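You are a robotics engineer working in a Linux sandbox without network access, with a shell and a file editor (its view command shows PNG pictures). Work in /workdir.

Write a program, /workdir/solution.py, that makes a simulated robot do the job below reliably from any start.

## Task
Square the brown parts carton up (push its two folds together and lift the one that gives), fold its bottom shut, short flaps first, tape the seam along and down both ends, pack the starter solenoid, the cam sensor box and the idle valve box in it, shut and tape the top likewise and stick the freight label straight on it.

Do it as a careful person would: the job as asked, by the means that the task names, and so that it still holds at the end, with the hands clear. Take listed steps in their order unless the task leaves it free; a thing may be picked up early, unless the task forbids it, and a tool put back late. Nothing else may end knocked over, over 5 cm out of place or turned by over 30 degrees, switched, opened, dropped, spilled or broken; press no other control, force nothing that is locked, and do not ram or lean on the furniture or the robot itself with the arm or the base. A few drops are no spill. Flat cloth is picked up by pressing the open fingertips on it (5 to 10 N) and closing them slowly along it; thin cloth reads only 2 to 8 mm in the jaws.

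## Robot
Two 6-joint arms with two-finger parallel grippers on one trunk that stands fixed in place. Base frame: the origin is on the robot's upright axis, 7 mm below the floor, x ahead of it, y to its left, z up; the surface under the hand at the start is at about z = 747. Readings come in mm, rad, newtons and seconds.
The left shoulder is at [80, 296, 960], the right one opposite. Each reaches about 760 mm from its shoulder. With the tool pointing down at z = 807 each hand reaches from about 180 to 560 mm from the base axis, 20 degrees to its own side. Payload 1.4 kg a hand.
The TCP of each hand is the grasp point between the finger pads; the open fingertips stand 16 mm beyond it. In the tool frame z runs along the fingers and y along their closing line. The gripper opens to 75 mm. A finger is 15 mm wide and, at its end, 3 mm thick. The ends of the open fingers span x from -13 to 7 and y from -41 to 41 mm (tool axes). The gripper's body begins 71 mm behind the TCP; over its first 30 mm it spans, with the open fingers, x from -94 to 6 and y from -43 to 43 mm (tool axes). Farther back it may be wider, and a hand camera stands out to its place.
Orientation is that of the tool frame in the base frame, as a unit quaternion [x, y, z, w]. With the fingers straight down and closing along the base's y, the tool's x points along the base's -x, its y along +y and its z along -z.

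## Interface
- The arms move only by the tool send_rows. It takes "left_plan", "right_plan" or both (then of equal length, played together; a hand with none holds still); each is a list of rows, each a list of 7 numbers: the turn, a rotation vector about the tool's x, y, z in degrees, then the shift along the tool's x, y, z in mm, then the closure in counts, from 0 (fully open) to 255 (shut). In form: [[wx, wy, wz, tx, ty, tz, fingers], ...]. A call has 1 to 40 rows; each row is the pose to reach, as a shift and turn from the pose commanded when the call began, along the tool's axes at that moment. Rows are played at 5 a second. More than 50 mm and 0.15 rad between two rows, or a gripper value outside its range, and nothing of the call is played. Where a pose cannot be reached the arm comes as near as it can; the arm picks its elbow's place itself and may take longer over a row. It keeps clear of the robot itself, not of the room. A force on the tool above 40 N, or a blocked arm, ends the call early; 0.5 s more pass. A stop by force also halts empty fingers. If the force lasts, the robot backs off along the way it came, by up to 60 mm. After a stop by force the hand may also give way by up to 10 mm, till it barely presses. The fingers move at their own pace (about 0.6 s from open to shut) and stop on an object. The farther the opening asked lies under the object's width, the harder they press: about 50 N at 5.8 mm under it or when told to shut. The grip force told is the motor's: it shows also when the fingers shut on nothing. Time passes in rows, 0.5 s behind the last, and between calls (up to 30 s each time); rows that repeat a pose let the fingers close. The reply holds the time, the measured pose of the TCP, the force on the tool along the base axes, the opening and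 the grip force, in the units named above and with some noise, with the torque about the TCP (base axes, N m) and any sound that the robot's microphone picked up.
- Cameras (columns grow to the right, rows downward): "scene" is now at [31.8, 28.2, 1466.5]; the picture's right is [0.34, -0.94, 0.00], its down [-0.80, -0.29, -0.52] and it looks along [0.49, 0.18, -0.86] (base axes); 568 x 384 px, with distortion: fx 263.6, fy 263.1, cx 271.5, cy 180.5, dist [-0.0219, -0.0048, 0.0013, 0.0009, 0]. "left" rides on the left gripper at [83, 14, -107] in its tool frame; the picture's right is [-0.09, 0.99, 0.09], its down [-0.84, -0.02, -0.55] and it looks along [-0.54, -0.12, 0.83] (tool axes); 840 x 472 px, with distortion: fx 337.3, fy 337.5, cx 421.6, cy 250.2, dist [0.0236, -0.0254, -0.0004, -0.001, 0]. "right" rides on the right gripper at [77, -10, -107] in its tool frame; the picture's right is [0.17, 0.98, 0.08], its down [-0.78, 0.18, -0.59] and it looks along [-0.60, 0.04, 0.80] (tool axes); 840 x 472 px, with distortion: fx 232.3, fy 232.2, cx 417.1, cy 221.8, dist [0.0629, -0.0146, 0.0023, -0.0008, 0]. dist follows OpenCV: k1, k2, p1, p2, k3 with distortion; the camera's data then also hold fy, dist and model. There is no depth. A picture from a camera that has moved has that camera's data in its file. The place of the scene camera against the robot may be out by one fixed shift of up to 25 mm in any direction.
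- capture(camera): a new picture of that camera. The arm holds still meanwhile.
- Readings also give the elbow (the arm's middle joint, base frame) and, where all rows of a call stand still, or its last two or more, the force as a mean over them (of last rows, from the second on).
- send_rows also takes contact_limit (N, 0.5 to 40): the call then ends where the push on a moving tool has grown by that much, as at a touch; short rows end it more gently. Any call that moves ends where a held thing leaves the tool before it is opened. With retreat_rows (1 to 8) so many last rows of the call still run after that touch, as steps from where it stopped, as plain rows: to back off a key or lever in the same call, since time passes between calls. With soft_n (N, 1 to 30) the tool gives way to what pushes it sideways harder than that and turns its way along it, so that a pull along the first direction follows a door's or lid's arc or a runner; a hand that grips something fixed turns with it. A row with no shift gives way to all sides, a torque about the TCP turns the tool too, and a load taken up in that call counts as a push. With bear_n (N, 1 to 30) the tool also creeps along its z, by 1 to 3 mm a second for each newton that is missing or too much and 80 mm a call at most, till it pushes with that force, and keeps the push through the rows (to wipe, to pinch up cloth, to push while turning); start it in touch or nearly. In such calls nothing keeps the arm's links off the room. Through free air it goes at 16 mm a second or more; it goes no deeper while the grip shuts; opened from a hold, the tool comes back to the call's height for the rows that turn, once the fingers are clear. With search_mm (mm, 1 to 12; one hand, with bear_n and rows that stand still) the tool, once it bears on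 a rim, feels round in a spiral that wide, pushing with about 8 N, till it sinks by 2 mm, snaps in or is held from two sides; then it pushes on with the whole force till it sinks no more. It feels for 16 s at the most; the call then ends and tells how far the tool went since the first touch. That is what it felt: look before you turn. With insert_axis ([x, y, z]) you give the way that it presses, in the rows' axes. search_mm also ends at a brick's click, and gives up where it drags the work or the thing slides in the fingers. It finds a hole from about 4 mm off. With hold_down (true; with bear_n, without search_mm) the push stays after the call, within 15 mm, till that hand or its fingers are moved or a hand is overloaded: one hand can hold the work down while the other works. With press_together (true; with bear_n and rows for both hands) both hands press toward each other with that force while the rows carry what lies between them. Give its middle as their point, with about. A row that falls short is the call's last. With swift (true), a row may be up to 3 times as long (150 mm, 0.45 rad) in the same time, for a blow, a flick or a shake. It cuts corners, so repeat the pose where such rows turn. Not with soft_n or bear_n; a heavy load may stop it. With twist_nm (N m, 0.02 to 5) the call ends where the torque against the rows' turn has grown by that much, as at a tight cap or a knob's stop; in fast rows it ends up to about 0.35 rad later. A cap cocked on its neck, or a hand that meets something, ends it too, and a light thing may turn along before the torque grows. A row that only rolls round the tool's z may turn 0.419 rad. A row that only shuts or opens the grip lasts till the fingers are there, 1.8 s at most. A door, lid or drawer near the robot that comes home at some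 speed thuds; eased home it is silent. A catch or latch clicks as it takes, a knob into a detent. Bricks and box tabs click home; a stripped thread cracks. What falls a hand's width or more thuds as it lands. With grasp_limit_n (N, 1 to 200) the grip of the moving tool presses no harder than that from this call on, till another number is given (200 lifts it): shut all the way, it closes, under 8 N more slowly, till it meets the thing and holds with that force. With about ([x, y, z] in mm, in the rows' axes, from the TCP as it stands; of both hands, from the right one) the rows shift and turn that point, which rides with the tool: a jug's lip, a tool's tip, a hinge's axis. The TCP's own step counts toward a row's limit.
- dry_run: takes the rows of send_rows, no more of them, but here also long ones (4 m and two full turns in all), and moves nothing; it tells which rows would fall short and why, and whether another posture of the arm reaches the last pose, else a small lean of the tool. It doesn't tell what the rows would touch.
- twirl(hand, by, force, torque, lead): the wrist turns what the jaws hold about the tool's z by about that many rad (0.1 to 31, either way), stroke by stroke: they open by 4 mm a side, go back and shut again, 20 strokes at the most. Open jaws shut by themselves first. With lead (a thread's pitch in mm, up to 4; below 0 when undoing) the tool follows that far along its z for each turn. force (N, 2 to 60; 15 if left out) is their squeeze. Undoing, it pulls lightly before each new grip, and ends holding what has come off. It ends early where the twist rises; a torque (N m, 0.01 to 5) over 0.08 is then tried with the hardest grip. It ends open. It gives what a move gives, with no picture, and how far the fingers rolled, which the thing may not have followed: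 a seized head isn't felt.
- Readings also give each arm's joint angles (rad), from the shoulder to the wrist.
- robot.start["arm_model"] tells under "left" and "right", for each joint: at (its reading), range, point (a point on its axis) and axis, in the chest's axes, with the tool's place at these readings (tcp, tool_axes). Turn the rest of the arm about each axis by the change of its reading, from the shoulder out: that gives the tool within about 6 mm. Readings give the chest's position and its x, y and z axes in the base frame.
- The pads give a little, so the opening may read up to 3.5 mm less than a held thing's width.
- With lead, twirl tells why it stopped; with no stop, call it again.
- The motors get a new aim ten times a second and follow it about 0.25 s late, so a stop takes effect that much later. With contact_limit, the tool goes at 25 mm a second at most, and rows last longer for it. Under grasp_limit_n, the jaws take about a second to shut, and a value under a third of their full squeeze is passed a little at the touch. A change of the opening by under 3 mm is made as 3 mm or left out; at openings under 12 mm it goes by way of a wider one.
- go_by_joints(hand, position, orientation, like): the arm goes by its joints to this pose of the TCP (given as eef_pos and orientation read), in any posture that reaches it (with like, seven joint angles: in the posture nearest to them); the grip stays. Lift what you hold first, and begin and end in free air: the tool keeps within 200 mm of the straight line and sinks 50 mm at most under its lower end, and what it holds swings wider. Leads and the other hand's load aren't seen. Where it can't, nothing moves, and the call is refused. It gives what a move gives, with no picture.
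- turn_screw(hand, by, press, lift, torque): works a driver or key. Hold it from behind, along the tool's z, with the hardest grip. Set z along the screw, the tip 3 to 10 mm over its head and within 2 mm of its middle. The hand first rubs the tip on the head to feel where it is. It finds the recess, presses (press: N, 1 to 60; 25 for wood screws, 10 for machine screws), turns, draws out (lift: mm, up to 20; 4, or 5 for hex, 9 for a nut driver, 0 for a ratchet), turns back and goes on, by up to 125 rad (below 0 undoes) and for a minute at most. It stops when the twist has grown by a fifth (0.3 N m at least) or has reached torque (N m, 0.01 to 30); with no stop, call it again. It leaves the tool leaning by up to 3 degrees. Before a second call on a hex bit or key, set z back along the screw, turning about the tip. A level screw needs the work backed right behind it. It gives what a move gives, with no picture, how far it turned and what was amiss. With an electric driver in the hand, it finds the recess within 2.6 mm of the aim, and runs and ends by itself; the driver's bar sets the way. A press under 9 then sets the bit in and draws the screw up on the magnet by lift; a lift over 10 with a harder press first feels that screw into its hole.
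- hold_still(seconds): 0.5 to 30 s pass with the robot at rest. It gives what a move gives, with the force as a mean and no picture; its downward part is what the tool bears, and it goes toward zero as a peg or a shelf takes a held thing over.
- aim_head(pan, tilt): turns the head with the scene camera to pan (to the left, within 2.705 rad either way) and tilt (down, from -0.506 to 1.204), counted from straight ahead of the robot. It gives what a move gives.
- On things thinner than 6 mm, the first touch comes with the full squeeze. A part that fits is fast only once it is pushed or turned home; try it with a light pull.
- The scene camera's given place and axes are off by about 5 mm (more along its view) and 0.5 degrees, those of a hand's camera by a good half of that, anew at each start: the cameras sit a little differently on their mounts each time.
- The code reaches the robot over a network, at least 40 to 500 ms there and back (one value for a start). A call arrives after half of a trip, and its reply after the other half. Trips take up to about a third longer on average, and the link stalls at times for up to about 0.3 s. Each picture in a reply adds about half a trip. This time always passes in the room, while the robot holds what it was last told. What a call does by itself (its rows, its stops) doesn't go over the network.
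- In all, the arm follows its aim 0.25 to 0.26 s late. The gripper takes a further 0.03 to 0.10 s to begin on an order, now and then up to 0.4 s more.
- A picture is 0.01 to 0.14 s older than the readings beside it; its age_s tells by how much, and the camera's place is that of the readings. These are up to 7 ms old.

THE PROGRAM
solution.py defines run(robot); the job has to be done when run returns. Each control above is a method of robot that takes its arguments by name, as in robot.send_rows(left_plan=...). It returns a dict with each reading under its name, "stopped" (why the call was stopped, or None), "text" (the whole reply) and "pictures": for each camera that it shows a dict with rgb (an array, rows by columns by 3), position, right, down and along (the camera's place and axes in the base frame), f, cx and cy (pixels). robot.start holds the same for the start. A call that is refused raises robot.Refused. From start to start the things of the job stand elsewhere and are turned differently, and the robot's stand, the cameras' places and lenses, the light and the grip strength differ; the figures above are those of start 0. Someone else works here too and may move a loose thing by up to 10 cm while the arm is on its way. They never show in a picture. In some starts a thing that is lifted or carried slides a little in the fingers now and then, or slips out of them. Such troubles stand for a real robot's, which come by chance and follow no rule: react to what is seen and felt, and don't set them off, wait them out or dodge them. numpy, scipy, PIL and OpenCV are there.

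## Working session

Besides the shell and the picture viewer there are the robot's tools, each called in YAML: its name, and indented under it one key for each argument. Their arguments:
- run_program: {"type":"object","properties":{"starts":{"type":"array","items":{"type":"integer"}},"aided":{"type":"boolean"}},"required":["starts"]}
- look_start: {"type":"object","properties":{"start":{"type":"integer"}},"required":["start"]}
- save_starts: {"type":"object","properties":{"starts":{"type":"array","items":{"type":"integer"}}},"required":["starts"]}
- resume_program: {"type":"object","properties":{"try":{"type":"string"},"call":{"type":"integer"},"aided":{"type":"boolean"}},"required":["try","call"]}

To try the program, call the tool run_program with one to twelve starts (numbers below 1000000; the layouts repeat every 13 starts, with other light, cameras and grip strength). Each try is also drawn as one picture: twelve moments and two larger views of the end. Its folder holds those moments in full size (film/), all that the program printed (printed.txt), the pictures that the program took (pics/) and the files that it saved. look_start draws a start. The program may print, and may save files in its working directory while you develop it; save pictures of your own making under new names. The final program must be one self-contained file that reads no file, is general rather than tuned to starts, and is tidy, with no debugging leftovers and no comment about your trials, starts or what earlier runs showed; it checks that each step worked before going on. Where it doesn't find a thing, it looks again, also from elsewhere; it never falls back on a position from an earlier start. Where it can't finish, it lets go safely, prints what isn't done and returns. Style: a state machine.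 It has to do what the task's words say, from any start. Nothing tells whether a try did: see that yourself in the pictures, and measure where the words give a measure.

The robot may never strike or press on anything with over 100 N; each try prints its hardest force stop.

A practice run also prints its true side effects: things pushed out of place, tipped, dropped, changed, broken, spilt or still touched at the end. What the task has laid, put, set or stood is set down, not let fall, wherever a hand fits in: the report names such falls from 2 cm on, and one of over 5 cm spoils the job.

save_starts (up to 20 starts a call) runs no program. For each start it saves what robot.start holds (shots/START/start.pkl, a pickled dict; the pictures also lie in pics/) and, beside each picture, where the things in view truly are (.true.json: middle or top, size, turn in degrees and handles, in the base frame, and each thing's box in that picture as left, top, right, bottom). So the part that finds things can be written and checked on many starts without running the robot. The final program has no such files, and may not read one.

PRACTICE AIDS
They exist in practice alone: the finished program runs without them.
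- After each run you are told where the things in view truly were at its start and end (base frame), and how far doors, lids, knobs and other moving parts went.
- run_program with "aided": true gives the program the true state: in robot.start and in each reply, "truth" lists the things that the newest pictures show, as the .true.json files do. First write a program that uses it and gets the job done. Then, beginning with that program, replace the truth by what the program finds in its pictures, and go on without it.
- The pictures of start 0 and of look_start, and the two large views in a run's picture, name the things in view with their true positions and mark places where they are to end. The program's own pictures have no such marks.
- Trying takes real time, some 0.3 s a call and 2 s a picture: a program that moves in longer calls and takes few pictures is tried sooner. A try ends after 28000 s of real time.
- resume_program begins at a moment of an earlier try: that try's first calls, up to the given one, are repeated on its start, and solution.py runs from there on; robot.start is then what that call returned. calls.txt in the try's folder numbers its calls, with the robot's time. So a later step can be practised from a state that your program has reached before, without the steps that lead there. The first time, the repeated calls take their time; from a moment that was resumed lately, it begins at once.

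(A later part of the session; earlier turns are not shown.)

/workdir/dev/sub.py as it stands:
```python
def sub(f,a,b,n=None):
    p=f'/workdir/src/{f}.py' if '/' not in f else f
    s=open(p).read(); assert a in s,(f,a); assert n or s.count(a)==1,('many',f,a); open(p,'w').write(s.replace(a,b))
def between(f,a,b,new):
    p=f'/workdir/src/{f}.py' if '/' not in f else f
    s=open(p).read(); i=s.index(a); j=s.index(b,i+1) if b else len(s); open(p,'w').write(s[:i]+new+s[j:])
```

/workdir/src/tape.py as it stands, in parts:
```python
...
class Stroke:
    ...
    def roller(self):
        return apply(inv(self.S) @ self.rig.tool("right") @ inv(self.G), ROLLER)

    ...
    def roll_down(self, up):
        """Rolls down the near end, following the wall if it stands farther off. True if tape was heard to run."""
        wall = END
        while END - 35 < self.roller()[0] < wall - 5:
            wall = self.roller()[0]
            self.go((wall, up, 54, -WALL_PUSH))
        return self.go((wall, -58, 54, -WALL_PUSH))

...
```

```bash
cd /workdir && python3 - <<'EOF'
exec(open('/workdir/dev/sub.py').read())
sub('tape','self.roller()[0] < wall - 5:','self.roller()[0] < wall - 9:')
EOF
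grep -n -E "^  (19[0-9]|20[0-9]) " runs/127_start148/moves.txt | cut -c1-220; tail -30 runs/127_start148/log.txt | cut -c1-200; ls runs/127_start148/pics | tail -12; ls runs/127_start148/film
```

```text
188:  191 travel<lift_gun r[413 -598 829] d[-2 1 2] r[0 0 0] F[1 0 -1] o55.0
190:  193 descend<lift_gun r[425 -607 768] d[-1 0 1] r[0 0 0] F[-2 1 0] o55.0
191:  194 lift_gun<tape r[425 -607 768] d[-1 0 2] r[0 0 0] F[-1 0 1] o21.8
192:  195 tape<tape r[427 -607 838] d[1 0 1] r[0 0 0] F[0 1 -4] o21.8
194:  197 travel<reach_for_carton r[626 -196 1058] d[2 1 6] r[0 -2 0] F[2 0 0] o23.4
196:  199 travel<shut_flaps l[329 426 1006] d[0 0 0] r[0 0 0] F[2 2 0] o74.5
198:  200 withdraw<step l[329 426 1006] d[0 0 0] r[0 0 0] F[0 0 0] o74.5 r[630 -197 1070] d[8 1 39] r[-1 -8 1] F[0 0 0] o0.0
199:  202 withdraw<step r[631 -197 1071] d[8 0 40] r[-1 -9 1] F[0 -1 0] o19.9
200:  203 back_off<withdraw r[605 -232 1123] d[1 1 -3] r[0 0 0] F[2 1 -1] o19.9
201:  204 travel<park r[170 -588 1000] d[2 -1 -3] r[0 0 0] F[1 2 -1] o19.9
206:  208 travel<look_down_on r[650 -404 966] d[-3 1 -1] r[0 0 0] F[-1 0 1] o74.9
351  fallen False (20.8, -90) [814 -376 85] T[801 -376 786 79 56]
353  locate gun False 1.0 0.0 T[801 -376 786 79 56]
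353  fallen False (20.8, -90) [814 -376 85] T[801 -376 786 79 56]
355  locate gun False 1.0 0.0 T[801 -376 786 79 56]
355  fallen False (20.8, -90) [814 -376 85] T[801 -376 786 79 56]
357  locate gun False 1.0 0.0 T[801 -376 786 79 56]
357  fallen False (20.8, -90) [814 -376 85] T[801 -376 786 79 56]
359  locate gun False 1.0 0.0 T[801 -376 786 79 56]
359  fallen False (20.8, -90) [814 -376 85] T[801 -376 786 79 56]
361  locate gun False 1.0 0.0 T[801 -376 786 79 56]
361  fallen False (20.8, -90) [814 -376 85] T[801 -376 786 79 56]
363  locate gun False 1.0 0.0 T[801 -376 786 79 56]
363  fallen False (20.8, -90) [814 -376 85] T[801 -376 786 79 56]
365  locate gun [786 -456 -150] 1.0 0.58 T[801 -376 786 79 56]
365  fallen True (20.8, -90) [814 -378 81] T[801 -376 786 79 56]
367  locate gun False 1.0 0.0 T[801 -376 786 79 56]
367  fallen False (20.8, -90) [814 -378 81] T[801 -376 786 79 56]
369  locate gun False 1.0 0.0 T[801 -376 786 79 56]
369  fallen False (20.8, -90) [814 -378 81] T[801 -376 786 79 56]
371  locate gun False 1.0 0.0 T[801 -376 786 79 56]
371  fallen False (20.8, -90) [814 -378 81] T[801 -376 786 79 56]
373  locate gun [795 -378 84] 1.0 0.76 T[801 -376 786 79 56]
373  fallen True (20.8, -90) [812 -378 85] T[801 -376 786 79 56]
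375  locate gun False 1.0 0.0 T[801 -376 786 79 56]
375  fallen False (20.8, -90) [812 -378 85] T[801 -376 786 79 56]
377  locate gun False 1.0 0.0 T[801 -376 786 79 56]
377  fallen False (20.8, -90) [812 -378 85] T[801 -376 786 79 56]
380  locate gun False 1.0 0.0 T[801 -376 786 79 56]
380  fallen False (20.8, -90) [812 -378 85] T[801 -376 786 79 56]
!! 381 the gun is nowhere to be seen @ find<right_gun<ready_gun<tape
405_right.json
405_right.png
407_right.json
407_right.png
409_right.json
409_right.png
411_right.json
411_right.png
413_right.json
413_right.png
417_right.json
417_right.png
00_0s.png
01_86s.png
02_127s.png
03_224s.png
04_329s.png
05_414s.png
06_462s.png
07_580s.png
08_734s.png
09_916s.png
10_932s.png
11_1050s.png
```

View /workdir/runs/127_start148/film.png

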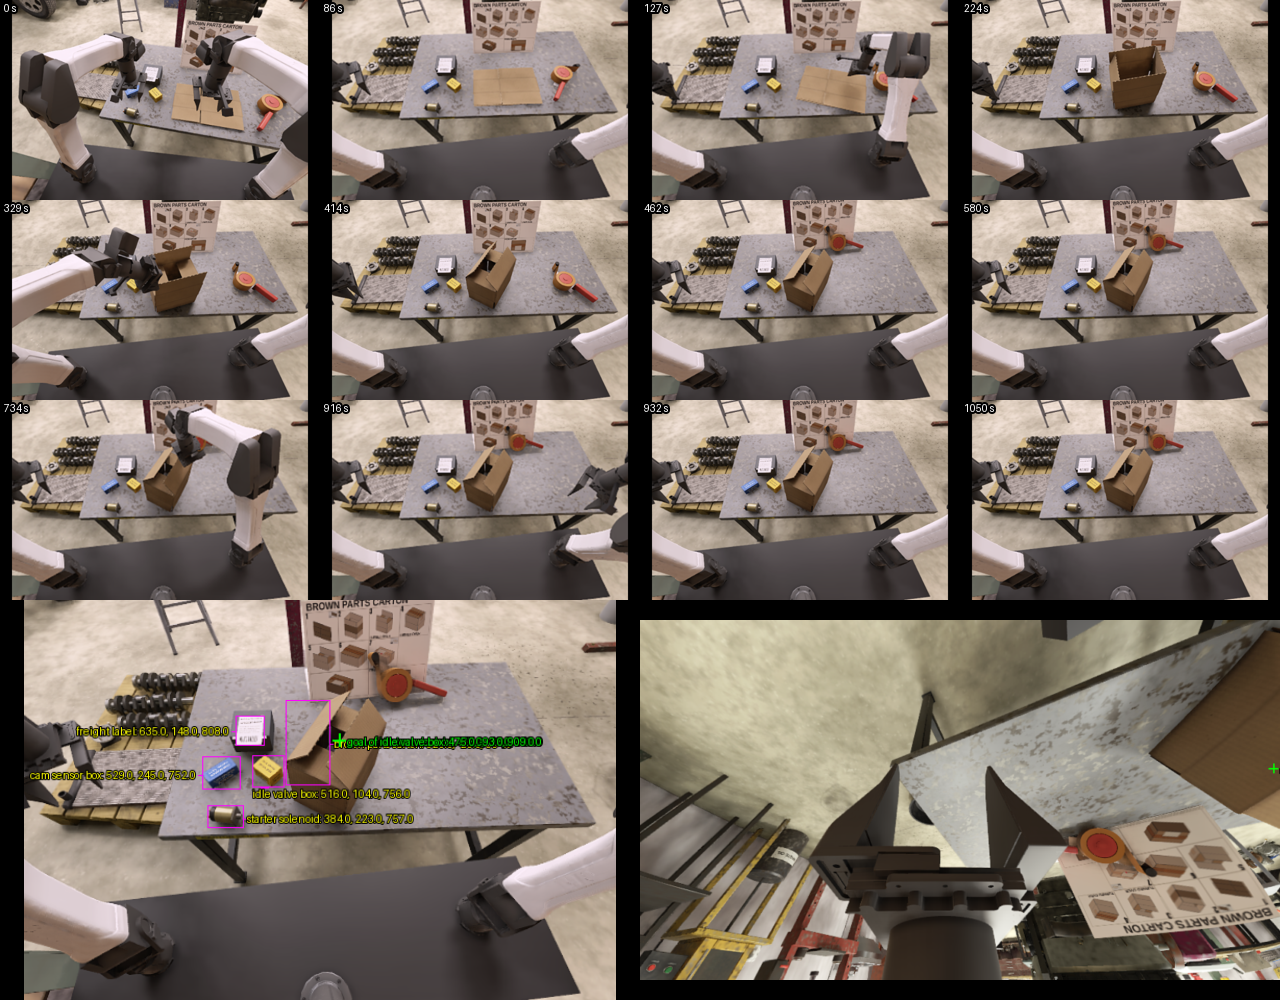

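```bash
cd /workdir && ./mk final && python3 -m pyflakes solution.py 2>&1 | head; wc -l solution.py
```

```text
python3.13: No module named pyflakes
3022 solution.py
```

run_program:
  starts: [158,159,160,161,162,163,164,165,166,167,168,169]

```text
start 158: the program ran to its end; ended at 1238 s after 487 calls; force stops 0; side effects: none; picture: runs/130_start158/film.png
truly, at the start (base frame, mm): brown parts carton middle [365.0, -111.0, 748.0], turned -109.0 degrees; starter solenoid middle [512.0, 120.0, 770.0], turned -110.0 degrees; brown parts carton inside top [323.0, -96.0, 830.0], turned -109.0 degrees; cam sensor box middle [597.0, 25.0, 766.0], turned 97.0 degrees; idle valve box middle [606.0, 248.0, 771.0], turned -39.0 degrees; freight label middle [737.0, -60.0, 822.0], turned -138.0 degrees; brown parts carton back wall middle [313.0, -262.0, 758.0], turned to 178.0 degrees (shut 90.0, open 0.0); brown parts carton back top flap middle [400.0, -292.0, 758.0], turned to 0.0 degrees (shut 90.0, open 0.0); brown parts carton back bottom flap middle [227.0, -233.0, 758.0], turned to 0.0 degrees (shut 90.0, open 0.0); brown parts carton left wall middle [376.0, -78.0, 755.0], turned to 2.0 degrees (shut 90.0, open 0.0); brown parts carton front top flap middle [451.0, -140.0, 748.0], turned to 0.0 degrees (shut 90.0, open 0.0); brown parts carton front bottom flap middle [278.0, -81.0, 748.0], turned to 0.0 degrees (shut 90.0, open 0.0); brown parts carton left top flap middle [459.0, -106.0, 755.0], turned to 0.0 degrees (shut 90.0, open 0.0); brown parts carton left bottom flap middle [293.0, -49.0, 755.0], turned to 0.0 degrees (shut 90.0, open 0.0); red tape gun middle [241.0, -475.0, 776.0], turned 2.0 degrees; leaflet middle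 [622.0, -489.0, 879.0], turned -123.0 degrees
truly, at the end (base frame, mm): brown parts carton middle [515.0, -86.0, 799.0], turned -43.0 degrees; idle valve box middle [401.0, -113.0, 779.0], turned 141.0 degrees; freight label middle [436.0, -175.0, 851.0], turned -133.0 degrees; red tape gun middle [237.0, -479.0, 776.0], turned 1.0 degrees
truly, parts that move: brown parts carton back wall turns from 90 (shut) to 0 (open) degrees: 178 at the start, 45 to 178 on the way, 92.4 at the end; brown parts carton back top flap turns from 90 (shut) to 0 (open) degrees: 0 at the start, -1.9 to 90.3 on the way, 90.2 at the end; brown parts carton back bottom flap turns from 90 (shut) to 0 (open) degrees: 0 at the start, -2.5 to 90.3 on the way, 90 at the end; brown parts carton left wall turns from 90 (shut) to 0 (open) degrees: 2 at the start, 2 to 135 on the way, 87.6 at the end; brown parts carton front top flap turns from 90 (shut) to 0 (open) degrees: 0 at the start, -0.1 to 90.3 on the way, 90.2 at the end; brown parts carton front bottom flap turns from 90 (shut) to 0 (open) degrees: 0 at the start, 0 to 90.3 on the way, 90 at the end; brown parts carton left top flap turns from 90 (shut) to 0 (open) degrees: 0 at the start, -2.1 to 114.1 on the way, 89.9 at the end; brown parts carton left bottom flap turns from 90 (shut) to 0 (open) degrees: 0 at the start, -5.6 to 154.9 on the way, 89.7 at the end
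The carton is packed, taped and labelled.

start 159: the program ran to its end; ended at 1267 s after 464 calls; force stops 0; side effects: none; picture: runs/130_start159/film.png
truly, at the start (base frame, mm): brown parts carton middle [473.0, -12.0, 749.0], turned -85.0 degrees; starter solenoid middle [269.0, 169.0, 771.0], turned -92.0 degrees; brown parts carton inside top [429.0, -16.0, 830.0], turned -85.0 degrees; cam sensor box middle [403.0, 209.0, 767.0], turned -46.0 degrees; idle valve box middle [433.0, 325.0, 772.0], turned -55.0 degrees; freight label middle [591.0, 174.0, 822.0], turned -100.0 degrees; brown parts carton back bottom flap middle [397.0, -179.0, 758.0], turned to 0.0 degrees (shut 90.0, open 0.0); brown parts carton front bottom flap middle [382.0, -20.0, 749.0], turned to 0.0 degrees (shut 90.0, open 0.0); brown parts carton left bottom flap middle [383.0, 15.0, 755.0], turned to 0.0 degrees (shut 90.0, open 0.0); brown parts carton back wall middle [488.0, -171.0, 758.0], turned to 178.0 degrees (shut 90.0, open 0.0); brown parts carton left wall middle [470.0, 23.0, 755.0], turned to 2.0 degrees (shut 90.0, open 0.0); brown parts carton back top flap middle [579.0, -163.0, 758.0], turned to 0.0 degrees (shut 90.0, open 0.0); brown parts carton front top flap middle [564.0, -3.0, 749.0], turned to 0.0 degrees (shut 90.0, open 0.0); brown parts carton left top flap middle [557.0, 31.0, 755.0], turned to 0.0 degrees (shut 90.0, open 0.0); label feeder middle [617.0, 170.0, 784.0], turned -100.0 degrees; red tape gun middle [463.0, -455.0, 776.0], turned 56.0 degrees
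truly, at the end (base frame, mm): brown parts carton middle [508.0, -99.0, 799.0], turned -45.0 degrees; idle valve box middle [397.0, -110.0, 780.0], turned -42.0 degrees; freight label middle [429.0, -187.0, 852.0], turned -135.0 degrees; red tape gun middle [466.0, -457.0, 776.0], turned 57.0 degrees; label feeder middle [617.0, 170.0, 784.0], turned -100.0 degrees
truly, parts that move: brown parts carton back bottom flap turns from 90 (shut) to 0 (open) degrees: 0 at the start, -2.1 to 90.3 on the way, 90.1 at the end; brown parts carton front bottom flap turns from 90 (shut) to 0 (open) degrees: 0 at the start, 0 to 90.3 on the way, 90 at the end; brown parts carton left bottom flap turns from 90 (shut) to 0 (open) degrees: 0 at the start, -5.7 to 154.1 on the way, 89.7 at the end; brown parts carton back wall turns from 90 (shut) to 0 (open) degrees: 178 at the start, 45 to 178 on the way, 92.4 at the end; brown parts carton left wall turns from 90 (shut) to 0 (open) degrees: 2 at the start, 2 to 135 on the way, 87.6 at the end; brown parts carton back top flap turns from 90 (shut) to 0 (open) degrees: 0 at the start, -1.9 to 90.3 on the way, 90.2 at the end; brown parts carton front top flap turns from 90 (shut) to 0 (open) degrees: 0 at the start, 0 to 90.3 on the way, 90.2 at the end; brown parts carton left top flap turns from 90 (shut) to 0 (open) degrees: 0 at the start, -2.5 to 112.6 on the way, 89.9 at the end
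The carton is packed, taped and labelled.

start 160: the program ran to its end; ended at 1568 s after 575 calls; force stops 0; side effects: none; picture: runs/130_start160/film.png
truly, at the start (base frame, mm): brown parts carton middle [457.0, -135.0, 747.0], turned -73.0 degrees; starter solenoid middle [523.0, 266.0, 768.0], turned 67.0 degrees; brown parts carton inside top [414.0, -147.0, 828.0], turned -73.0 degrees; cam sensor box middle [398.0, 67.0, 767.0], turned -36.0 degrees; idle valve box middle [515.0, 100.0, 772.0], turned -178.0 degrees; freight label middle [692.0, 113.0, 820.0], turned -83.0 degrees; brown parts carton left bottom flap middle [363.0, -126.0, 753.0], turned to 0.0 degrees (shut 90.0, open 0.0); brown parts carton front bottom flap middle [369.0, -161.0, 747.0], turned to 0.0 degrees (shut 90.0, open 0.0); brown parts carton left wall middle [447.0, -101.0, 753.0], turned to 2.0 degrees (shut 90.0, open 0.0); brown parts carton back bottom flap middle [415.0, -314.0, 756.0], turned to 0.0 degrees (shut 90.0, open 0.0); brown parts carton back wall middle [502.0, -288.0, 756.0], turned to 178.0 degrees (shut 90.0, open 0.0); brown parts carton left top flap middle [530.0, -76.0, 753.0], turned to 0.0 degrees (shut 90.0, open 0.0); brown parts carton front top flap middle [544.0, -109.0, 747.0], turned to 0.0 degrees (shut 90.0, open 0.0); brown parts carton back top flap middle [590.0, -262.0, 756.0], turned to 0.0 degrees (shut 90.0, open 0.0)
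truly, at the end (base frame, mm): brown parts carton middle [596.0, 3.0, 797.0], turned -33.0 degrees; idle valve box middle [500.0, -30.0, 779.0], turned 147.0 degrees; freight label middle [575.0, -36.0, 850.0], turned -122.0 degrees
truly, parts that move: brown parts carton left bottom flap turns from 90 (shut) to 0 (open) degrees: 0 at the start, -5.6 to 156.6 on the way, 89.7 at the end; brown parts carton front bottom flap turns from 90 (shut) to 0 (open) degrees: 0 at the start, 0 to 90.3 on the way, 90 at the end; brown parts carton left wall turns from 90 (shut) to 0 (open) degrees: 2 at the start, 2 to 135 on the way, 89.1 at the end; brown parts carton back bottom flap turns from 90 (shut) to 0 (open) degrees: 0 at the start, -2.5 to 90.3 on the way, 90 at the end; brown parts carton back wall turns from 90 (shut) to 0 (open) degrees: 178 at the start, 45 to 178 on the way, 90.9 at the end; brown parts carton left top flap turns from 90 (shut) to 0 (open) degrees: 0 at the start, -0.9 to 114.4 on the way, 89.9 at the end; brown parts carton front top flap turns from 90 (shut) to 0 (open) degrees: 0 at the start, -1.5 to 90.3 on the way, 90.2 at the end; brown parts carton back top flap turns from 90 (shut) to 0 (open) degrees: 0 at the start, -3.1 to 90.3 on the way, 90.2 at the end
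Trouble in packing the parts: the cam sensor box does not go down into the carton.
Trouble in packing the parts: the cam sensor box does not go down into the carton.
Trouble in packing the parts: the cam sensor box does not go down into the carton.
Trouble in packing the parts: something is in the left hand's way.
Trouble in packing the parts: the cam sensor box does not go down into the carton.
The carton is packed, taped and labelled.

start 161: the program ran to its end; ended at 1274 s after 475 calls; force stops 0; side effects: none; picture: runs/130_start161/film.png
truly, at the start (base frame, mm): starter solenoid middle [384.0, 223.0, 757.0], turned 78.0 degrees; brown parts carton inside top [454.0, -118.0, 816.0], turned -95.0 degrees; cam sensor box middle [529.0, 245.0, 752.0], turned 124.0 degrees; idle valve box middle [516.0, 104.0, 756.0], turned 44.0 degrees; freight label middle [635.0, 148.0, 808.0], turned -95.0 degrees; brown parts carton front bottom flap middle [407.0, -115.0, 735.0], turned to 0.0 degrees (shut 90.0, open 0.0); brown parts carton left bottom flap middle [414.0, -80.0, 741.0], turned to 0.0 degrees (shut 90.0, open 0.0); brown parts carton back bottom flap middle [395.0, -274.0, 744.0], turned to 0.0 degrees (shut 90.0, open 0.0); brown parts carton left wall middle [501.0, -87.0, 741.0], turned to 2.0 degrees (shut 90.0, open 0.0); brown parts carton back wall middle [486.0, -281.0, 744.0], turned to 178.0 degrees (shut 90.0, open 0.0); brown parts carton left top flap middle [588.0, -94.0, 741.0], turned to 0.0 degrees (shut 90.0, open 0.0); brown parts carton front top flap middle [590.0, -129.0, 735.0], turned to 0.0 degrees (shut 90.0, open 0.0); brown parts carton back top flap middle [577.0, -289.0, 744.0], turned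 to 0.0 degrees (shut 90.0, open 0.0); label feeder middle [661.0, 146.0, 770.0], turned -95.0 degrees
truly, at the end (base frame, mm): brown parts carton middle [607.0, -60.0, 785.0], turned -39.0 degrees; idle valve box middle [489.0, -88.0, 763.0], turned -41.0 degrees; freight label middle [536.0, -154.0, 838.0], turned -129.0 degrees; red tape gun middle [481.0, -537.0, 762.0], turned -39.0 degrees
truly, parts that move: brown parts carton front bottom flap turns from 90 (shut) to 0 (open) degrees: 0 at the start, 0 to 90.3 on the way, 90 at the end; brown parts carton left bottom flap turns from 90 (shut) to 0 (open) degrees: 0 at the start, -5.6 to 154.3 on the way, 89.7 at the end; brown parts carton back bottom flap turns from 90 (shut) to 0 (open) degrees: 0 at the start, -2.4 to 90.3 on the way, 90 at the end; brown parts carton left wall turns from 90 (shut) to 0 (open) degrees: 2 at the start, 2 to 135 on the way, 89.2 at the end; brown parts carton back wall turns from 90 (shut) to 0 (open) degrees: 178 at the start, 45 to 178 on the way, 90.8 at the end; brown parts carton left top flap turns from 90 (shut) to 0 (open) degrees: 0 at the start, -4.1 to 112.3 on the way, 89.9 at the end; brown parts carton front top flap turns from 90 (shut) to 0 (open) degrees: 0 at the start, 0 to 90.3 on the way, 90.2 at the end; brown parts carton back top flap turns from 90 (shut) to 0 (open) degrees: 0 at the start, -2.2 to 90.3 on the way, 90.2 at the end
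The carton is packed, taped and labelled.

start 162: the program ran to its end; ended at 1380 s after 506 calls; force stops 0; side effects: none; picture: runs/130_start162/film.png
truly, at the start (base frame, mm): brown parts carton middle [500.0, -105.0, 746.0], turned -112.0 degrees; starter solenoid middle [554.0, 126.0, 767.0], turned 176.0 degrees; brown parts carton inside top [459.0, -88.0, 828.0], turned -112.0 degrees; cam sensor box middle [575.0, 363.0, 765.0], turned -165.0 degrees; idle valve box middle [439.0, 149.0, 770.0], turned -160.0 degrees; freight label middle [680.0, 131.0, 819.0], turned -93.0 degrees; brown parts carton front bottom flap middle [415.0, -71.0, 746.0], turned to 0.0 degrees (shut 90.0, open 0.0); brown parts carton back bottom flap middle [356.0, -220.0, 755.0], turned to 0.0 degrees (shut 90.0, open 0.0); brown parts carton left bottom flap middle [432.0, -40.0, 753.0], turned to 0.0 degrees (shut 90.0, open 0.0); brown parts carton right bottom flap middle [347.0, -254.0, 749.0], turned to -0.0 degrees (shut 90.0, open 0.0); brown parts carton back wall middle [441.0, -253.0, 755.0], turned to 178.0 degrees (shut 90.0, open 0.0); brown parts carton left wall middle [513.0, -72.0, 753.0], turned to 2.0 degrees (shut 90.0, open 0.0); brown parts carton front top flap middle [585.0, -138.0, 746.0], turned to 0.0 degrees (shut 90.0, open 0.0); brown parts carton left top flap middle [594.0, -104.0, 753.0], turned to 0.0 degrees (shut 90.0, open 0.0); brown parts carton back top flap middle [526.0, -287.0, 755.0], turned to 0.0 degrees (shut 90.0, open 0.0); label feeder middle [706.0, 130.0, 782.0], turned -93.0 degrees
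truly, at the end (base frame, mm): brown parts carton middle [598.0, -3.0, 796.0], turned -33.0 degrees; idle valve box middle [496.0, -29.0, 777.0], turned 151.0 degrees; freight label middle [536.0, -101.0, 849.0], turned -123.0 degrees
truly, parts that move: brown parts carton front bottom flap turns from 90 (shut) to 0 (open) degrees: 0 at the start, 0 to 90.3 on the way, 90 at the end; brown parts carton back bottom flap turns from 90 (shut) to 0 (open) degrees: 0 at the start, -2.6 to 90.3 on the way, 90 at the end; brown parts carton left bottom flap turns from 90 (shut) to 0 (open) degrees: 0 at the start, -5.5 to 156.1 on the way, 89.7 at the end; brown parts carton right bottom flap turns from 90 (shut) to 0 (open) degrees: -0 at the start, -0 to 153.5 on the way, 89.7 at the end; brown parts carton back wall turns from 90 (shut) to 0 (open) degrees: 178 at the start, 45 to 178 on the way, 90.9 at the end; brown parts carton left wall turns from 90 (shut) to 0 (open) degrees: 2 at the start, 2 to 135 on the way, 89.1 at the end; brown parts carton front top flap turns from 90 (shut) to 0 (open) degrees: 0 at the start, -1.2 to 90.3 on the way, 90.2 at the end; brown parts carton left top flap turns from 90 (shut) to 0 (open) degrees: 0 at the start, -1.4 to 113.7 on the way, 89.9 at the end
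Trouble in packing the parts: a move ended early, stopped in row 9 (left hand): the held thing left the tool.
The carton is packed, taped and labelled.

start 163: the program ran to its end; ended at 1357 s after 506 calls; force stops 0; side effects: none; picture: runs/130_start163/film.png
truly, at the start (base frame, mm): brown parts carton middle [504.0, -144.0, 750.0], turned -112.0 degrees; starter solenoid middle [422.0, 299.0, 772.0], turned 122.0 degrees; brown parts carton inside top [463.0, -127.0, 831.0], turned -112.0 degrees; cam sensor box middle [339.0, 111.0, 769.0], turned 102.0 degrees; idle valve box middle [445.0, 78.0, 774.0], turned -4.0 degrees; freight label middle [569.0, 213.0, 823.0], turned -103.0 degrees; brown parts carton front bottom flap middle [420.0, -110.0, 750.0], turned to 0.0 degrees (shut 90.0, open 0.0); brown parts carton back bottom flap middle [360.0, -258.0, 759.0], turned to 0.0 degrees (shut 90.0, open 0.0); brown parts carton left bottom flap middle [436.0, -79.0, 756.0], turned to 0.0 degrees (shut 90.0, open 0.0); brown parts carton right bottom flap middle [351.0, -292.0, 753.0], turned to -0.0 degrees (shut 90.0, open 0.0); brown parts carton left wall middle [517.0, -111.0, 756.0], turned to 2.0 degrees (shut 90.0, open 0.0); brown parts carton back wall middle [445.0, -292.0, 759.0], turned to 178.0 degrees (shut 90.0, open 0.0); brown parts carton front top flap middle [589.0, -178.0, 750.0], turned to 0.0 degrees (shut 90.0, open 0.0); brown parts carton left top flap middle [599.0, -144.0, 756.0], turned to 0.0 degrees (shut 90.0, open 0.0); brown parts carton back top flap middle [530.0, -326.0, 759.0], turned to 0.0 degrees (shut 90.0, open 0.0); red tape gun middle [454.0, -516.0, 777.0], turned 42.0 degrees
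truly, at the end (base frame, mm): brown parts carton middle [558.0, -45.0, 800.0], turned -37.0 degrees; brown parts carton inside top [509.0, -110.0, 756.0], turned -37.0 degrees; idle valve box middle [457.0, -64.0, 781.0], turned -34.0 degrees; freight label middle [491.0, -141.0, 853.0], turned -126.0 degrees; red tape gun middle [452.0, -516.0, 777.0], turned 42.0 degrees; label feeder middle [594.0, 207.0, 785.0], turned -103.0 degrees
truly, parts that move: brown parts carton front bottom flap turns from 90 (shut) to 0 (open) degrees: 0 at the start, 0 to 90.3 on the way, 90 at the end; brown parts carton back bottom flap turns from 90 (shut) to 0 (open) degrees: 0 at the start, -2.6 to 90.3 on the way, 90 at the end; brown parts carton left bottom flap turns from 90 (shut) to 0 (open) degrees: 0 at the start, -5.7 to 154.4 on the way, 89.7 at the end; brown parts carton right bottom flap turns from 90 (shut) to 0 (open) degrees: -0 at the start, -0 to 155.9 on the way, 89.7 at the end; brown parts carton left wall turns from 90 (shut) to 0 (open) degrees: 2 at the start, 2 to 135 on the way, 89.1 at the end; brown parts carton back wall turns from 90 (shut) to 0 (open) degrees: 178 at the start, 45 to 178 on the way, 90.9 at the end; brown parts carton front top flap turns from 90 (shut) to 0 (open) degrees: 0 at the start, -0.7 to 90.3 on the way, 90.2 at the end; brown parts carton left top flap turns from 90 (shut) to 0 (open) degrees: 0 at the start, -1.5 to 113.2 on the way, 89.9 at the end
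Trouble in packing the parts: the idle valve box is not in the hand as it should be.
Trouble in packing the parts: a move ended early, stopped in row 5 (left hand): the held thing left the tool.
The carton is packed, taped and labelled.

start 164: the program ran to its end; ended at 1373 s after 476 calls; force stops 0; side effects: none; picture: runs/130_start164/film.png
truly, at the start (base frame, mm): brown parts carton middle [378.0, -123.0, 734.0], turned -96.0 degrees; starter solenoid middle [320.0, 281.0, 756.0], turned 68.0 degrees; brown parts carton inside top [334.0, -118.0, 816.0], turned -96.0 degrees; cam sensor box middle [309.0, 148.0, 752.0], turned 46.0 degrees; idle valve box middle [412.0, 137.0, 757.0], turned 110.0 degrees; freight label middle [549.0, 137.0, 808.0], turned -69.0 degrees; brown parts carton left bottom flap middle [295.0, -79.0, 741.0], turned to 0.0 degrees (shut 90.0, open 0.0); brown parts carton front bottom flap middle [287.0, -113.0, 734.0], turned to 0.0 degrees (shut 90.0, open 0.0); brown parts carton left wall middle [382.0, -88.0, 741.0], turned to 2.0 degrees (shut 90.0, open 0.0); brown parts carton left top flap middle [469.0, -97.0, 741.0], turned to 0.0 degrees (shut 90.0, open 0.0); brown parts carton back bottom flap middle [271.0, -272.0, 744.0], turned to 0.0 degrees (shut 90.0, open 0.0); brown parts carton front top flap middle [469.0, -132.0, 734.0], turned to 0.0 degrees (shut 90.0, open 0.0); brown parts carton back wall middle [362.0, -282.0, 744.0], turned to 178.0 degrees (shut 90.0, open 0.0); brown parts carton back top flap middle [453.0, -291.0, 744.0], turned to 0.0 degrees (shut 90.0, open 0.0); label feeder middle [574.0, 146.0, 770.0], turned -69.0 degrees
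truly, at the end (base frame, mm): brown parts carton middle [494.0, -95.0, 785.0], turned -44.0 degrees; idle valve box middle [381.0, -110.0, 764.0], turned 138.0 degrees; freight label middle [415.0, -182.0, 837.0], turned -132.0 degrees; red tape gun middle [469.0, -464.0, 761.0], turned -20.0 degrees; label feeder middle [574.0, 146.0, 770.0], turned -69.0 degrees
truly, parts that move: brown parts carton left bottom flap turns from 90 (shut) to 0 (open) degrees: 0 at the start, -5.7 to 154.3 on the way, 89.7 at the end; brown parts carton front bottom flap turns from 90 (shut) to 0 (open) degrees: 0 at the start, 0 to 90.4 on the way, 90 at the end; brown parts carton left wall turns from 90 (shut) to 0 (open) degrees: 2 at the start, 2 to 135 on the way, 89.1 at the end; brown parts carton left top flap turns from 90 (shut) to 0 (open) degrees: 0 at the start, -2.1 to 114 on the way, 89.9 at the end; brown parts carton back bottom flap turns from 90 (shut) to 0 (open) degrees: 0 at the start, -2.4 to 90.3 on the way, 90 at the end; brown parts carton front top flap turns from 90 (shut) to 0 (open) degrees: 0 at the start, -1.4 to 90.3 on the way, 90.2 at the end; brown parts carton back wall turns from 90 (shut) to 0 (open) degrees: 178 at the start, 45 to 178 on the way, 90.9 at the end; brown parts carton back top flap turns from 90 (shut) to 0 (open) degrees: 0 at the start, -1.3 to 90.3 on the way, 90.2 at the end
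The carton is packed, taped and labelled.

start 165: the program ran to its end; ended at 1202 s after 462 calls; force stops 0; side effects: none; picture: runs/130_start165/film.png
truly, at the start (base frame, mm): brown parts carton middle [380.0, -138.0, 751.0], turned -95.0 degrees; starter solenoid middle [358.0, 230.0, 772.0], turned -124.0 degrees; brown parts carton inside top [336.0, -134.0, 832.0], turned -95.0 degrees; cam sensor box middle [284.0, 118.0, 770.0], turned 133.0 degrees; idle valve box middle [368.0, 32.0, 776.0], turned 108.0 degrees; freight label middle [517.0, 132.0, 824.0], turned -95.0 degrees; brown parts carton left wall middle [383.0, -103.0, 757.0], turned to 2.0 degrees (shut 90.0, open 0.0); brown parts carton front bottom flap middle [289.0, -130.0, 751.0], turned to 0.0 degrees (shut 90.0, open 0.0); brown parts carton left bottom flap middle [296.0, -96.0, 757.0], turned to 0.0 degrees (shut 90.0, open 0.0); brown parts carton back wall middle [367.0, -297.0, 760.0], turned to 178.0 degrees (shut 90.0, open 0.0); brown parts carton back bottom flap middle [276.0, -290.0, 760.0], turned to 0.0 degrees (shut 90.0, open 0.0); brown parts carton front top flap middle [471.0, -145.0, 751.0], turned to 0.0 degrees (shut 90.0, open 0.0); brown parts carton left top flap middle [470.0, -110.0, 757.0], turned to 0.0 degrees (shut 90.0, open 0.0); brown parts carton back top flap middle [458.0, -304.0, 760.0], turned to 0.0 degrees (shut 90.0, open 0.0); label feeder middle [543.0, 130.0, 786.0], turned -95.0 degrees; red tape gun middle [375.0, -544.0, 778.0], turned 1.0 degrees
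truly, at the end (base frame, mm): brown parts carton inside top [470.0, -131.0, 757.0], turned -37.0 degrees; idle valve box middle [422.0, -87.0, 783.0], turned 142.0 degrees; freight label middle [453.0, -162.0, 854.0], turned -127.0 degrees; red tape gun middle [373.0, -543.0, 778.0], turned 3.0 degrees; label feeder middle [543.0, 130.0, 786.0], turned -95.0 degrees
truly, parts that move: brown parts carton left wall turns from 90 (shut) to 0 (open) degrees: 2 at the start, 2 to 135 on the way, 89 at the end; brown parts carton front bottom flap turns from 90 (shut) to 0 (open) degrees: 0 at the start, 0 to 90.3 on the way, 90 at the end; brown parts carton left bottom flap turns from 90 (shut) to 0 (open) degrees: 0 at the start, -5.6 to 155 on the way, 89.7 at the end; brown parts carton back wall turns from 90 (shut) to 0 (open) degrees: 178 at the start, 45 to 178 on the way, 91 at the end; brown parts carton back bottom flap turns from 90 (shut) to 0 (open) degrees: 0 at the start, -2.2 to 90.3 on the way, 90 at the end; brown parts carton front top flap turns from 90 (shut) to 0 (open) degrees: 0 at the start, -1.3 to 90.3 on the way, 90.2 at the end; brown parts carton left top flap turns from 90 (shut) to 0 (open) degrees: 0 at the start, -0.1 to 114.5 on the way, 89.9 at the end; brown parts carton back top flap turns from 90 (shut) to 0 (open) degrees: 0 at the start, -1 to 90.3 on the way, 90.2 at the end
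The carton is packed, taped and labelled.

start 166: the program ran to its end; ended at 1216 s after 486 calls; force stops 0; side effects: none; picture: runs/130_start166/film.png
truly, at the start (base frame, mm): brown parts carton middle [407.0, 10.0, 745.0], turned -108.0 degrees; starter solenoid middle [401.0, 238.0, 767.0], turned -20.0 degrees; brown parts carton inside top [364.0, 24.0, 827.0], turned -108.0 degrees; cam sensor box middle [281.0, 241.0, 763.0], turned 118.0 degrees; idle valve box middle [336.0, 362.0, 768.0], turned -166.0 degrees; freight label middle [487.0, 390.0, 819.0], turned -82.0 degrees; brown parts carton back bottom flap middle [271.0, -114.0, 755.0], turned to 0.0 degrees (shut 90.0, open 0.0); brown parts carton front bottom flap middle [320.0, 38.0, 745.0], turned to 0.0 degrees (shut 90.0, open 0.0); brown parts carton back wall middle [358.0, -142.0, 755.0], turned to 178.0 degrees (shut 90.0, open 0.0); brown parts carton left bottom flap middle [334.0, 70.0, 752.0], turned to 0.0 degrees (shut 90.0, open 0.0); brown parts carton left wall middle [417.0, 43.0, 752.0], turned to 2.0 degrees (shut 90.0, open 0.0); brown parts carton back top flap middle [444.0, -170.0, 755.0], turned to 0.0 degrees (shut 90.0, open 0.0); brown parts carton front top flap middle [494.0, -18.0, 745.0], turned to 0.0 degrees (shut 90.0, open 0.0); label feeder middle [512.0, 394.0, 781.0], turned -82.0 degrees; brown parts carton left top flap middle [501.0, 16.0, 752.0], turned to 0.0 degrees (shut 90.0, open 0.0)
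truly, at the end (base frame, mm): brown parts carton middle [571.0, -84.0, 796.0], turned -43.0 degrees; idle valve box middle [454.0, -110.0, 775.0], turned 139.0 degrees; freight label middle [544.0, -117.0, 848.0], turned -131.0 degrees; label feeder middle [512.0, 394.0, 781.0], turned -82.0 degrees
truly, parts that move: brown parts carton back bottom flap turns from 90 (shut) to 0 (open) degrees: 0 at the start, -4.4 to 90.3 on the way, 90 at the end; brown parts carton front bottom flap turns from 90 (shut) to 0 (open) degrees: 0 at the start, 0 to 90.3 on the way, 90 at the end; brown parts carton back wall turns from 90 (shut) to 0 (open) degrees: 178 at the start, 45 to 178 on the way, 90.7 at the end; brown parts carton left bottom flap turns from 90 (shut) to 0 (open) degrees: 0 at the start, -5.8 to 156.8 on the way, 89.7 at the end; brown parts carton left wall turns from 90 (shut) to 0 (open) degrees: 2 at the start, 2 to 135 on the way, 89.3 at the end; brown parts carton back top flap turns from 90 (shut) to 0 (open) degrees: 0 at the start, -1.8 to 90.3 on the way, 90.2 at the end; brown parts carton front top flap turns from 90 (shut) to 0 (open) degrees: 0 at the start, -0.1 to 90.3 on the way, 90.2 at the end; brown parts carton left top flap turns from 90 (shut) to 0 (open) degrees: 0 at the start, -1.5 to 115 on the way, 90 at the end
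The carton is packed, taped and labelled.

start 167: the program ran to its end; ended at 1319 s after 523 calls; force stops 0; side effects: none; picture: runs/130_start167/film.png
truly, at the start (base frame, mm): brown parts carton middle [411.0, -131.0, 740.0], turned -90.0 degrees; starter solenoid middle [385.0, 127.0, 763.0], turned -130.0 degrees; brown parts carton inside top [367.0, -130.0, 822.0], turned -90.0 degrees; cam sensor box middle [608.0, 79.0, 757.0], turned 121.0 degrees; idle valve box middle [451.0, 251.0, 762.0], turned -146.0 degrees; freight label middle [647.0, 199.0, 814.0], turned -113.0 degrees; brown parts carton front bottom flap middle [320.0, -130.0, 740.0], turned to 0.0 degrees (shut 90.0, open 0.0); brown parts carton left bottom flap middle [324.0, -95.0, 747.0], turned to 0.0 degrees (shut 90.0, open 0.0); brown parts carton back bottom flap middle [319.0, -290.0, 750.0], turned to 0.0 degrees (shut 90.0, open 0.0); brown parts carton left wall middle [412.0, -96.0, 747.0], turned to 2.0 degrees (shut 90.0, open 0.0); brown parts carton back wall middle [410.0, -291.0, 750.0], turned to 178.0 degrees (shut 90.0, open 0.0); brown parts carton left top flap middle [499.0, -96.0, 747.0], turned to 0.0 degrees (shut 90.0, open 0.0); brown parts carton front top flap middle [503.0, -131.0, 740.0], turned to 0.0 degrees (shut 90.0, open 0.0); brown parts carton back top flap middle [501.0, -291.0, 750.0], turned to 0.0 degrees (shut 90.0, open 0.0); label feeder middle [671.0, 189.0, 776.0], turned -113.0 degrees
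truly, at the end (base frame, mm): brown parts carton middle [565.0, 14.0, 791.0], turned -33.0 degrees; brown parts carton inside top [520.0, -54.0, 746.0], turned -33.0 degrees; idle valve box middle [461.0, -22.0, 769.0], turned 149.0 degrees; freight label middle [503.0, -85.0, 843.0], turned -123.0 degrees; red tape gun middle [510.0, -536.0, 767.0], turned 41.0 degrees
truly, parts that move: brown parts carton front bottom flap turns from 90 (shut) to 0 (open) degrees: 0 at the start, 0 to 90.3 on the way, 90 at the end; brown parts carton left bottom flap turns from 90 (shut) to 0 (open) degrees: 0 at the start, -5.8 to 157.7 on the way, 89.7 at the end; brown parts carton back bottom flap turns from 90 (shut) to 0 (open) degrees: 0 at the start, -2.4 to 90.3 on the way, 90 at the end; brown parts carton left wall turns from 90 (shut) to 0 (open) degrees: 2 at the start, 2 to 135 on the way, 89.2 at the end; brown parts carton back wall turns from 90 (shut) to 0 (open) degrees: 178 at the start, 45 to 178 on the way, 90.8 at the end; brown parts carton left top flap turns from 90 (shut) to 0 (open) degrees: 0 at the start, -0.9 to 114.4 on the way, 89.9 at the end; brown parts carton front top flap turns from 90 (shut) to 0 (open) degrees: 0 at the start, -0.6 to 90.3 on the way, 90.2 at the end; brown parts carton back top flap turns from 90 (shut) to 0 (open) degrees: 0 at the start, -2 to 90.3 on the way, 90.2 at the end
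Trouble in packing the parts: the cam sensor box does not go down into the carton.
The carton is packed, taped and labelled.

start 168: the program ran to its end; ended at 1415 s after 509 calls; force stops 0; side effects: none; picture: runs/130_start168/film.png
truly, at the start (base frame, mm): brown parts carton middle [414.0, -91.0, 748.0], turned -92.0 degrees; starter solenoid middle [389.0, 261.0, 768.0], turned 132.0 degrees; brown parts carton inside top [370.0, -90.0, 829.0], turned -92.0 degrees; cam sensor box middle [354.0, 73.0, 765.0], turned -13.0 degrees; idle valve box middle [506.0, 108.0, 770.0], turned 21.0 degrees; freight label middle [529.0, 262.0, 821.0], turned -101.0 degrees; brown parts carton left bottom flap middle [328.0, -53.0, 754.0], turned to 0.0 degrees (shut 90.0, open 0.0); brown parts carton front bottom flap middle [323.0, -88.0, 748.0], turned to 0.0 degrees (shut 90.0, open 0.0); brown parts carton left wall middle [416.0, -56.0, 754.0], turned to 2.0 degrees (shut 90.0, open 0.0); brown parts carton back bottom flap middle [317.0, -248.0, 757.0], turned to 0.0 degrees (shut 90.0, open 0.0); brown parts carton back wall middle [408.0, -251.0, 757.0], turned to 178.0 degrees (shut 90.0, open 0.0); brown parts carton left top flap middle [503.0, -60.0, 754.0], turned to 0.0 degrees (shut 90.0, open 0.0); brown parts carton front top flap middle [506.0, -95.0, 748.0], turned to 0.0 degrees (shut 90.0, open 0.0); brown parts carton back top flap middle [500.0, -255.0, 757.0], turned to 0.0 degrees (shut 90.0, open 0.0); label feeder middle [554.0, 257.0, 783.0], turned -101.0 degrees
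truly, at the end (base frame, mm): brown parts carton middle [560.0, -105.0, 798.0], turned -43.0 degrees; idle valve box middle [455.0, -117.0, 777.0], turned -39.0 degrees; freight label middle [483.0, -195.0, 851.0], turned -133.0 degrees; label feeder middle [554.0, 257.0, 783.0], turned -101.0 degrees; red tape gun middle [450.0, -503.0, 775.0], turned -36.0 degrees
truly, parts that move: brown parts carton left bottom flap turns from 90 (shut) to 0 (open) degrees: 0 at the start, -5.7 to 157 on the way, 89.7 at the end; brown parts carton front bottom flap turns from 90 (shut) to 0 (open) degrees: 0 at the start, 0 to 90.3 on the way, 90 at the end; brown parts carton left wall turns from 90 (shut) to 0 (open) degrees: 2 at the start, 2 to 135 on the way, 89.2 at the end; brown parts carton back bottom flap turns from 90 (shut) to 0 (open) degrees: 0 at the start, -2.4 to 90.3 on the way, 90 at the end; brown parts carton back wall turns from 90 (shut) to 0 (open) degrees: 178 at the start, 45 to 178 on the way, 90.8 at the end; brown parts carton left top flap turns from 90 (shut) to 0 (open) degrees: 0 at the start, -0.9 to 112.6 on the way, 89.9 at the end; brown parts carton front top flap turns from 90 (shut) to 0 (open) degrees: 0 at the start, -1.3 to 90.3 on the way, 90.2 at the end; brown parts carton back top flap turns from 90 (shut) to 0 (open) degrees: 0 at the start, -2.5 to 90.3 on the way, 90.2 at the end
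The carton is packed, taped and labelled.

start 169: the program ran to its end; ended at 1187 s after 487 calls; force stops 0; side effects: none; picture: runs/130_start169/film.png
truly, at the start (base frame, mm): starter solenoid middle [343.0, 258.0, 771.0], turned -37.0 degrees; brown parts carton inside top [429.0, 1.0, 830.0], turned -106.0 degrees; cam sensor box middle [445.0, 380.0, 765.0], turned 40.0 degrees; idle valve box middle [448.0, 285.0, 770.0], turned -88.0 degrees; freight label middle [559.0, 237.0, 822.0], turned -125.0 degrees; brown parts carton front bottom flap middle [384.0, 13.0, 748.0], turned to 0.0 degrees (shut 90.0, open 0.0); brown parts carton back bottom flap middle [340.0, -140.0, 758.0], turned to 0.0 degrees (shut 90.0, open 0.0); brown parts carton left bottom flap middle [397.0, 46.0, 755.0], turned to 0.0 degrees (shut 90.0, open 0.0); brown parts carton back wall middle [427.0, -165.0, 758.0], turned to 178.0 degrees (shut 90.0, open 0.0); brown parts carton left wall middle [481.0, 22.0, 755.0], turned to 2.0 degrees (shut 90.0, open 0.0); brown parts carton front top flap middle [559.0, -37.0, 748.0], turned to 0.0 degrees (shut 90.0, open 0.0); brown parts carton left top flap middle [565.0, -2.0, 755.0], turned to 0.0 degrees (shut 90.0, open 0.0); brown parts carton back top flap middle [515.0, -191.0, 758.0], turned to 0.0 degrees (shut 90.0, open 0.0); label feeder middle [580.0, 222.0, 784.0], turned -125.0 degrees
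truly, at the end (base frame, mm): brown parts carton middle [574.0, -45.0, 799.0], turned -38.0 degrees; brown parts carton inside top [524.0, -110.0, 754.0], turned -38.0 degrees; idle valve box middle [472.0, -68.0, 777.0], turned 141.0 degrees; freight label middle [505.0, -142.0, 852.0], turned -128.0 degrees; label feeder middle [580.0, 222.0, 784.0], turned -125.0 degrees
truly, parts that move: brown parts carton front bottom flap turns from 90 (shut) to 0 (open) degrees: 0 at the start, 0 to 90.3 on the way, 90 at the end; brown parts carton back bottom flap turns from 90 (shut) to 0 (open) degrees: 0 at the start, -2.4 to 90.3 on the way, 90 at the end; brown parts carton left bottom flap turns from 90 (shut) to 0 (open) degrees: 0 at the start, -6 to 155 on the way, 89.7 at the end; brown parts carton back wall turns from 90 (shut) to 0 (open) degrees: 178 at the start, 45 to 178 on the way, 90.7 at the end; brown parts carton left wall turns from 90 (shut) to 0 (open) degrees: 2 at the start, 2 to 135 on the way, 89.3 at the end; brown parts carton front top flap turns from 90 (shut) to 0 (open) degrees: 0 at the start, -0.1 to 90.3 on the way, 90.2 at the end; brown parts carton left top flap turns from 90 (shut) to 0 (open) degrees: 0 at the start, -2.9 to 112.4 on the way, 89.9 at the end; brown parts carton back top flap turns from 90 (shut) to 0 (open) degrees: 0 at the start, -2.7 to 90.3 on the way, 90.2 at the end
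The carton is packed, taped and labelled.
```

```bash
cd /workdir; for d in runs/130_*; do echo "$d: $(cat $d/printed.txt | tr '\n' '|')"; done
```

```text
runs/130_start158: The carton is packed, taped and labelled.|
runs/130_start159: The carton is packed, taped and labelled.|
runs/130_start160: Trouble in packing the parts: the cam sensor box does not go down into the carton.|Trouble in packing the parts: the cam sensor box does not go down into the carton.|Trouble in packing the parts: the cam sensor box does not go down into the carton.|Trouble in packing the parts: something is in the left hand's way.|Trouble in packing the parts: the cam sensor box does not go down into the carton.|The carton is packed, taped and labelled.|
runs/130_start161: The carton is packed, taped and labelled.|
runs/130_start162: Trouble in packing the parts: a move ended early, stopped in row 9 (left hand): the held thing left the tool.|The carton is packed, taped and labelled.|
runs/130_start163: Trouble in packing the parts: the idle valve box is not in the hand as it should be.|Trouble in packing the parts: a move ended early, stopped in row 5 (left hand): the held thing left the tool.|The carton is packed, taped and labelled.|
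runs/130_start164: The carton is packed, taped and labelled.|
runs/130_start165: The carton is packed, taped and labelled.|
runs/130_start166: The carton is packed, taped and labelled.|
runs/130_start167: Trouble in packing the parts: the cam sensor box does not go down into the carton.|The carton is packed, taped and labelled.|
runs/130_start168: The carton is packed, taped and labelled.|
runs/130_start169: The carton is packed, taped and labelled.|
```

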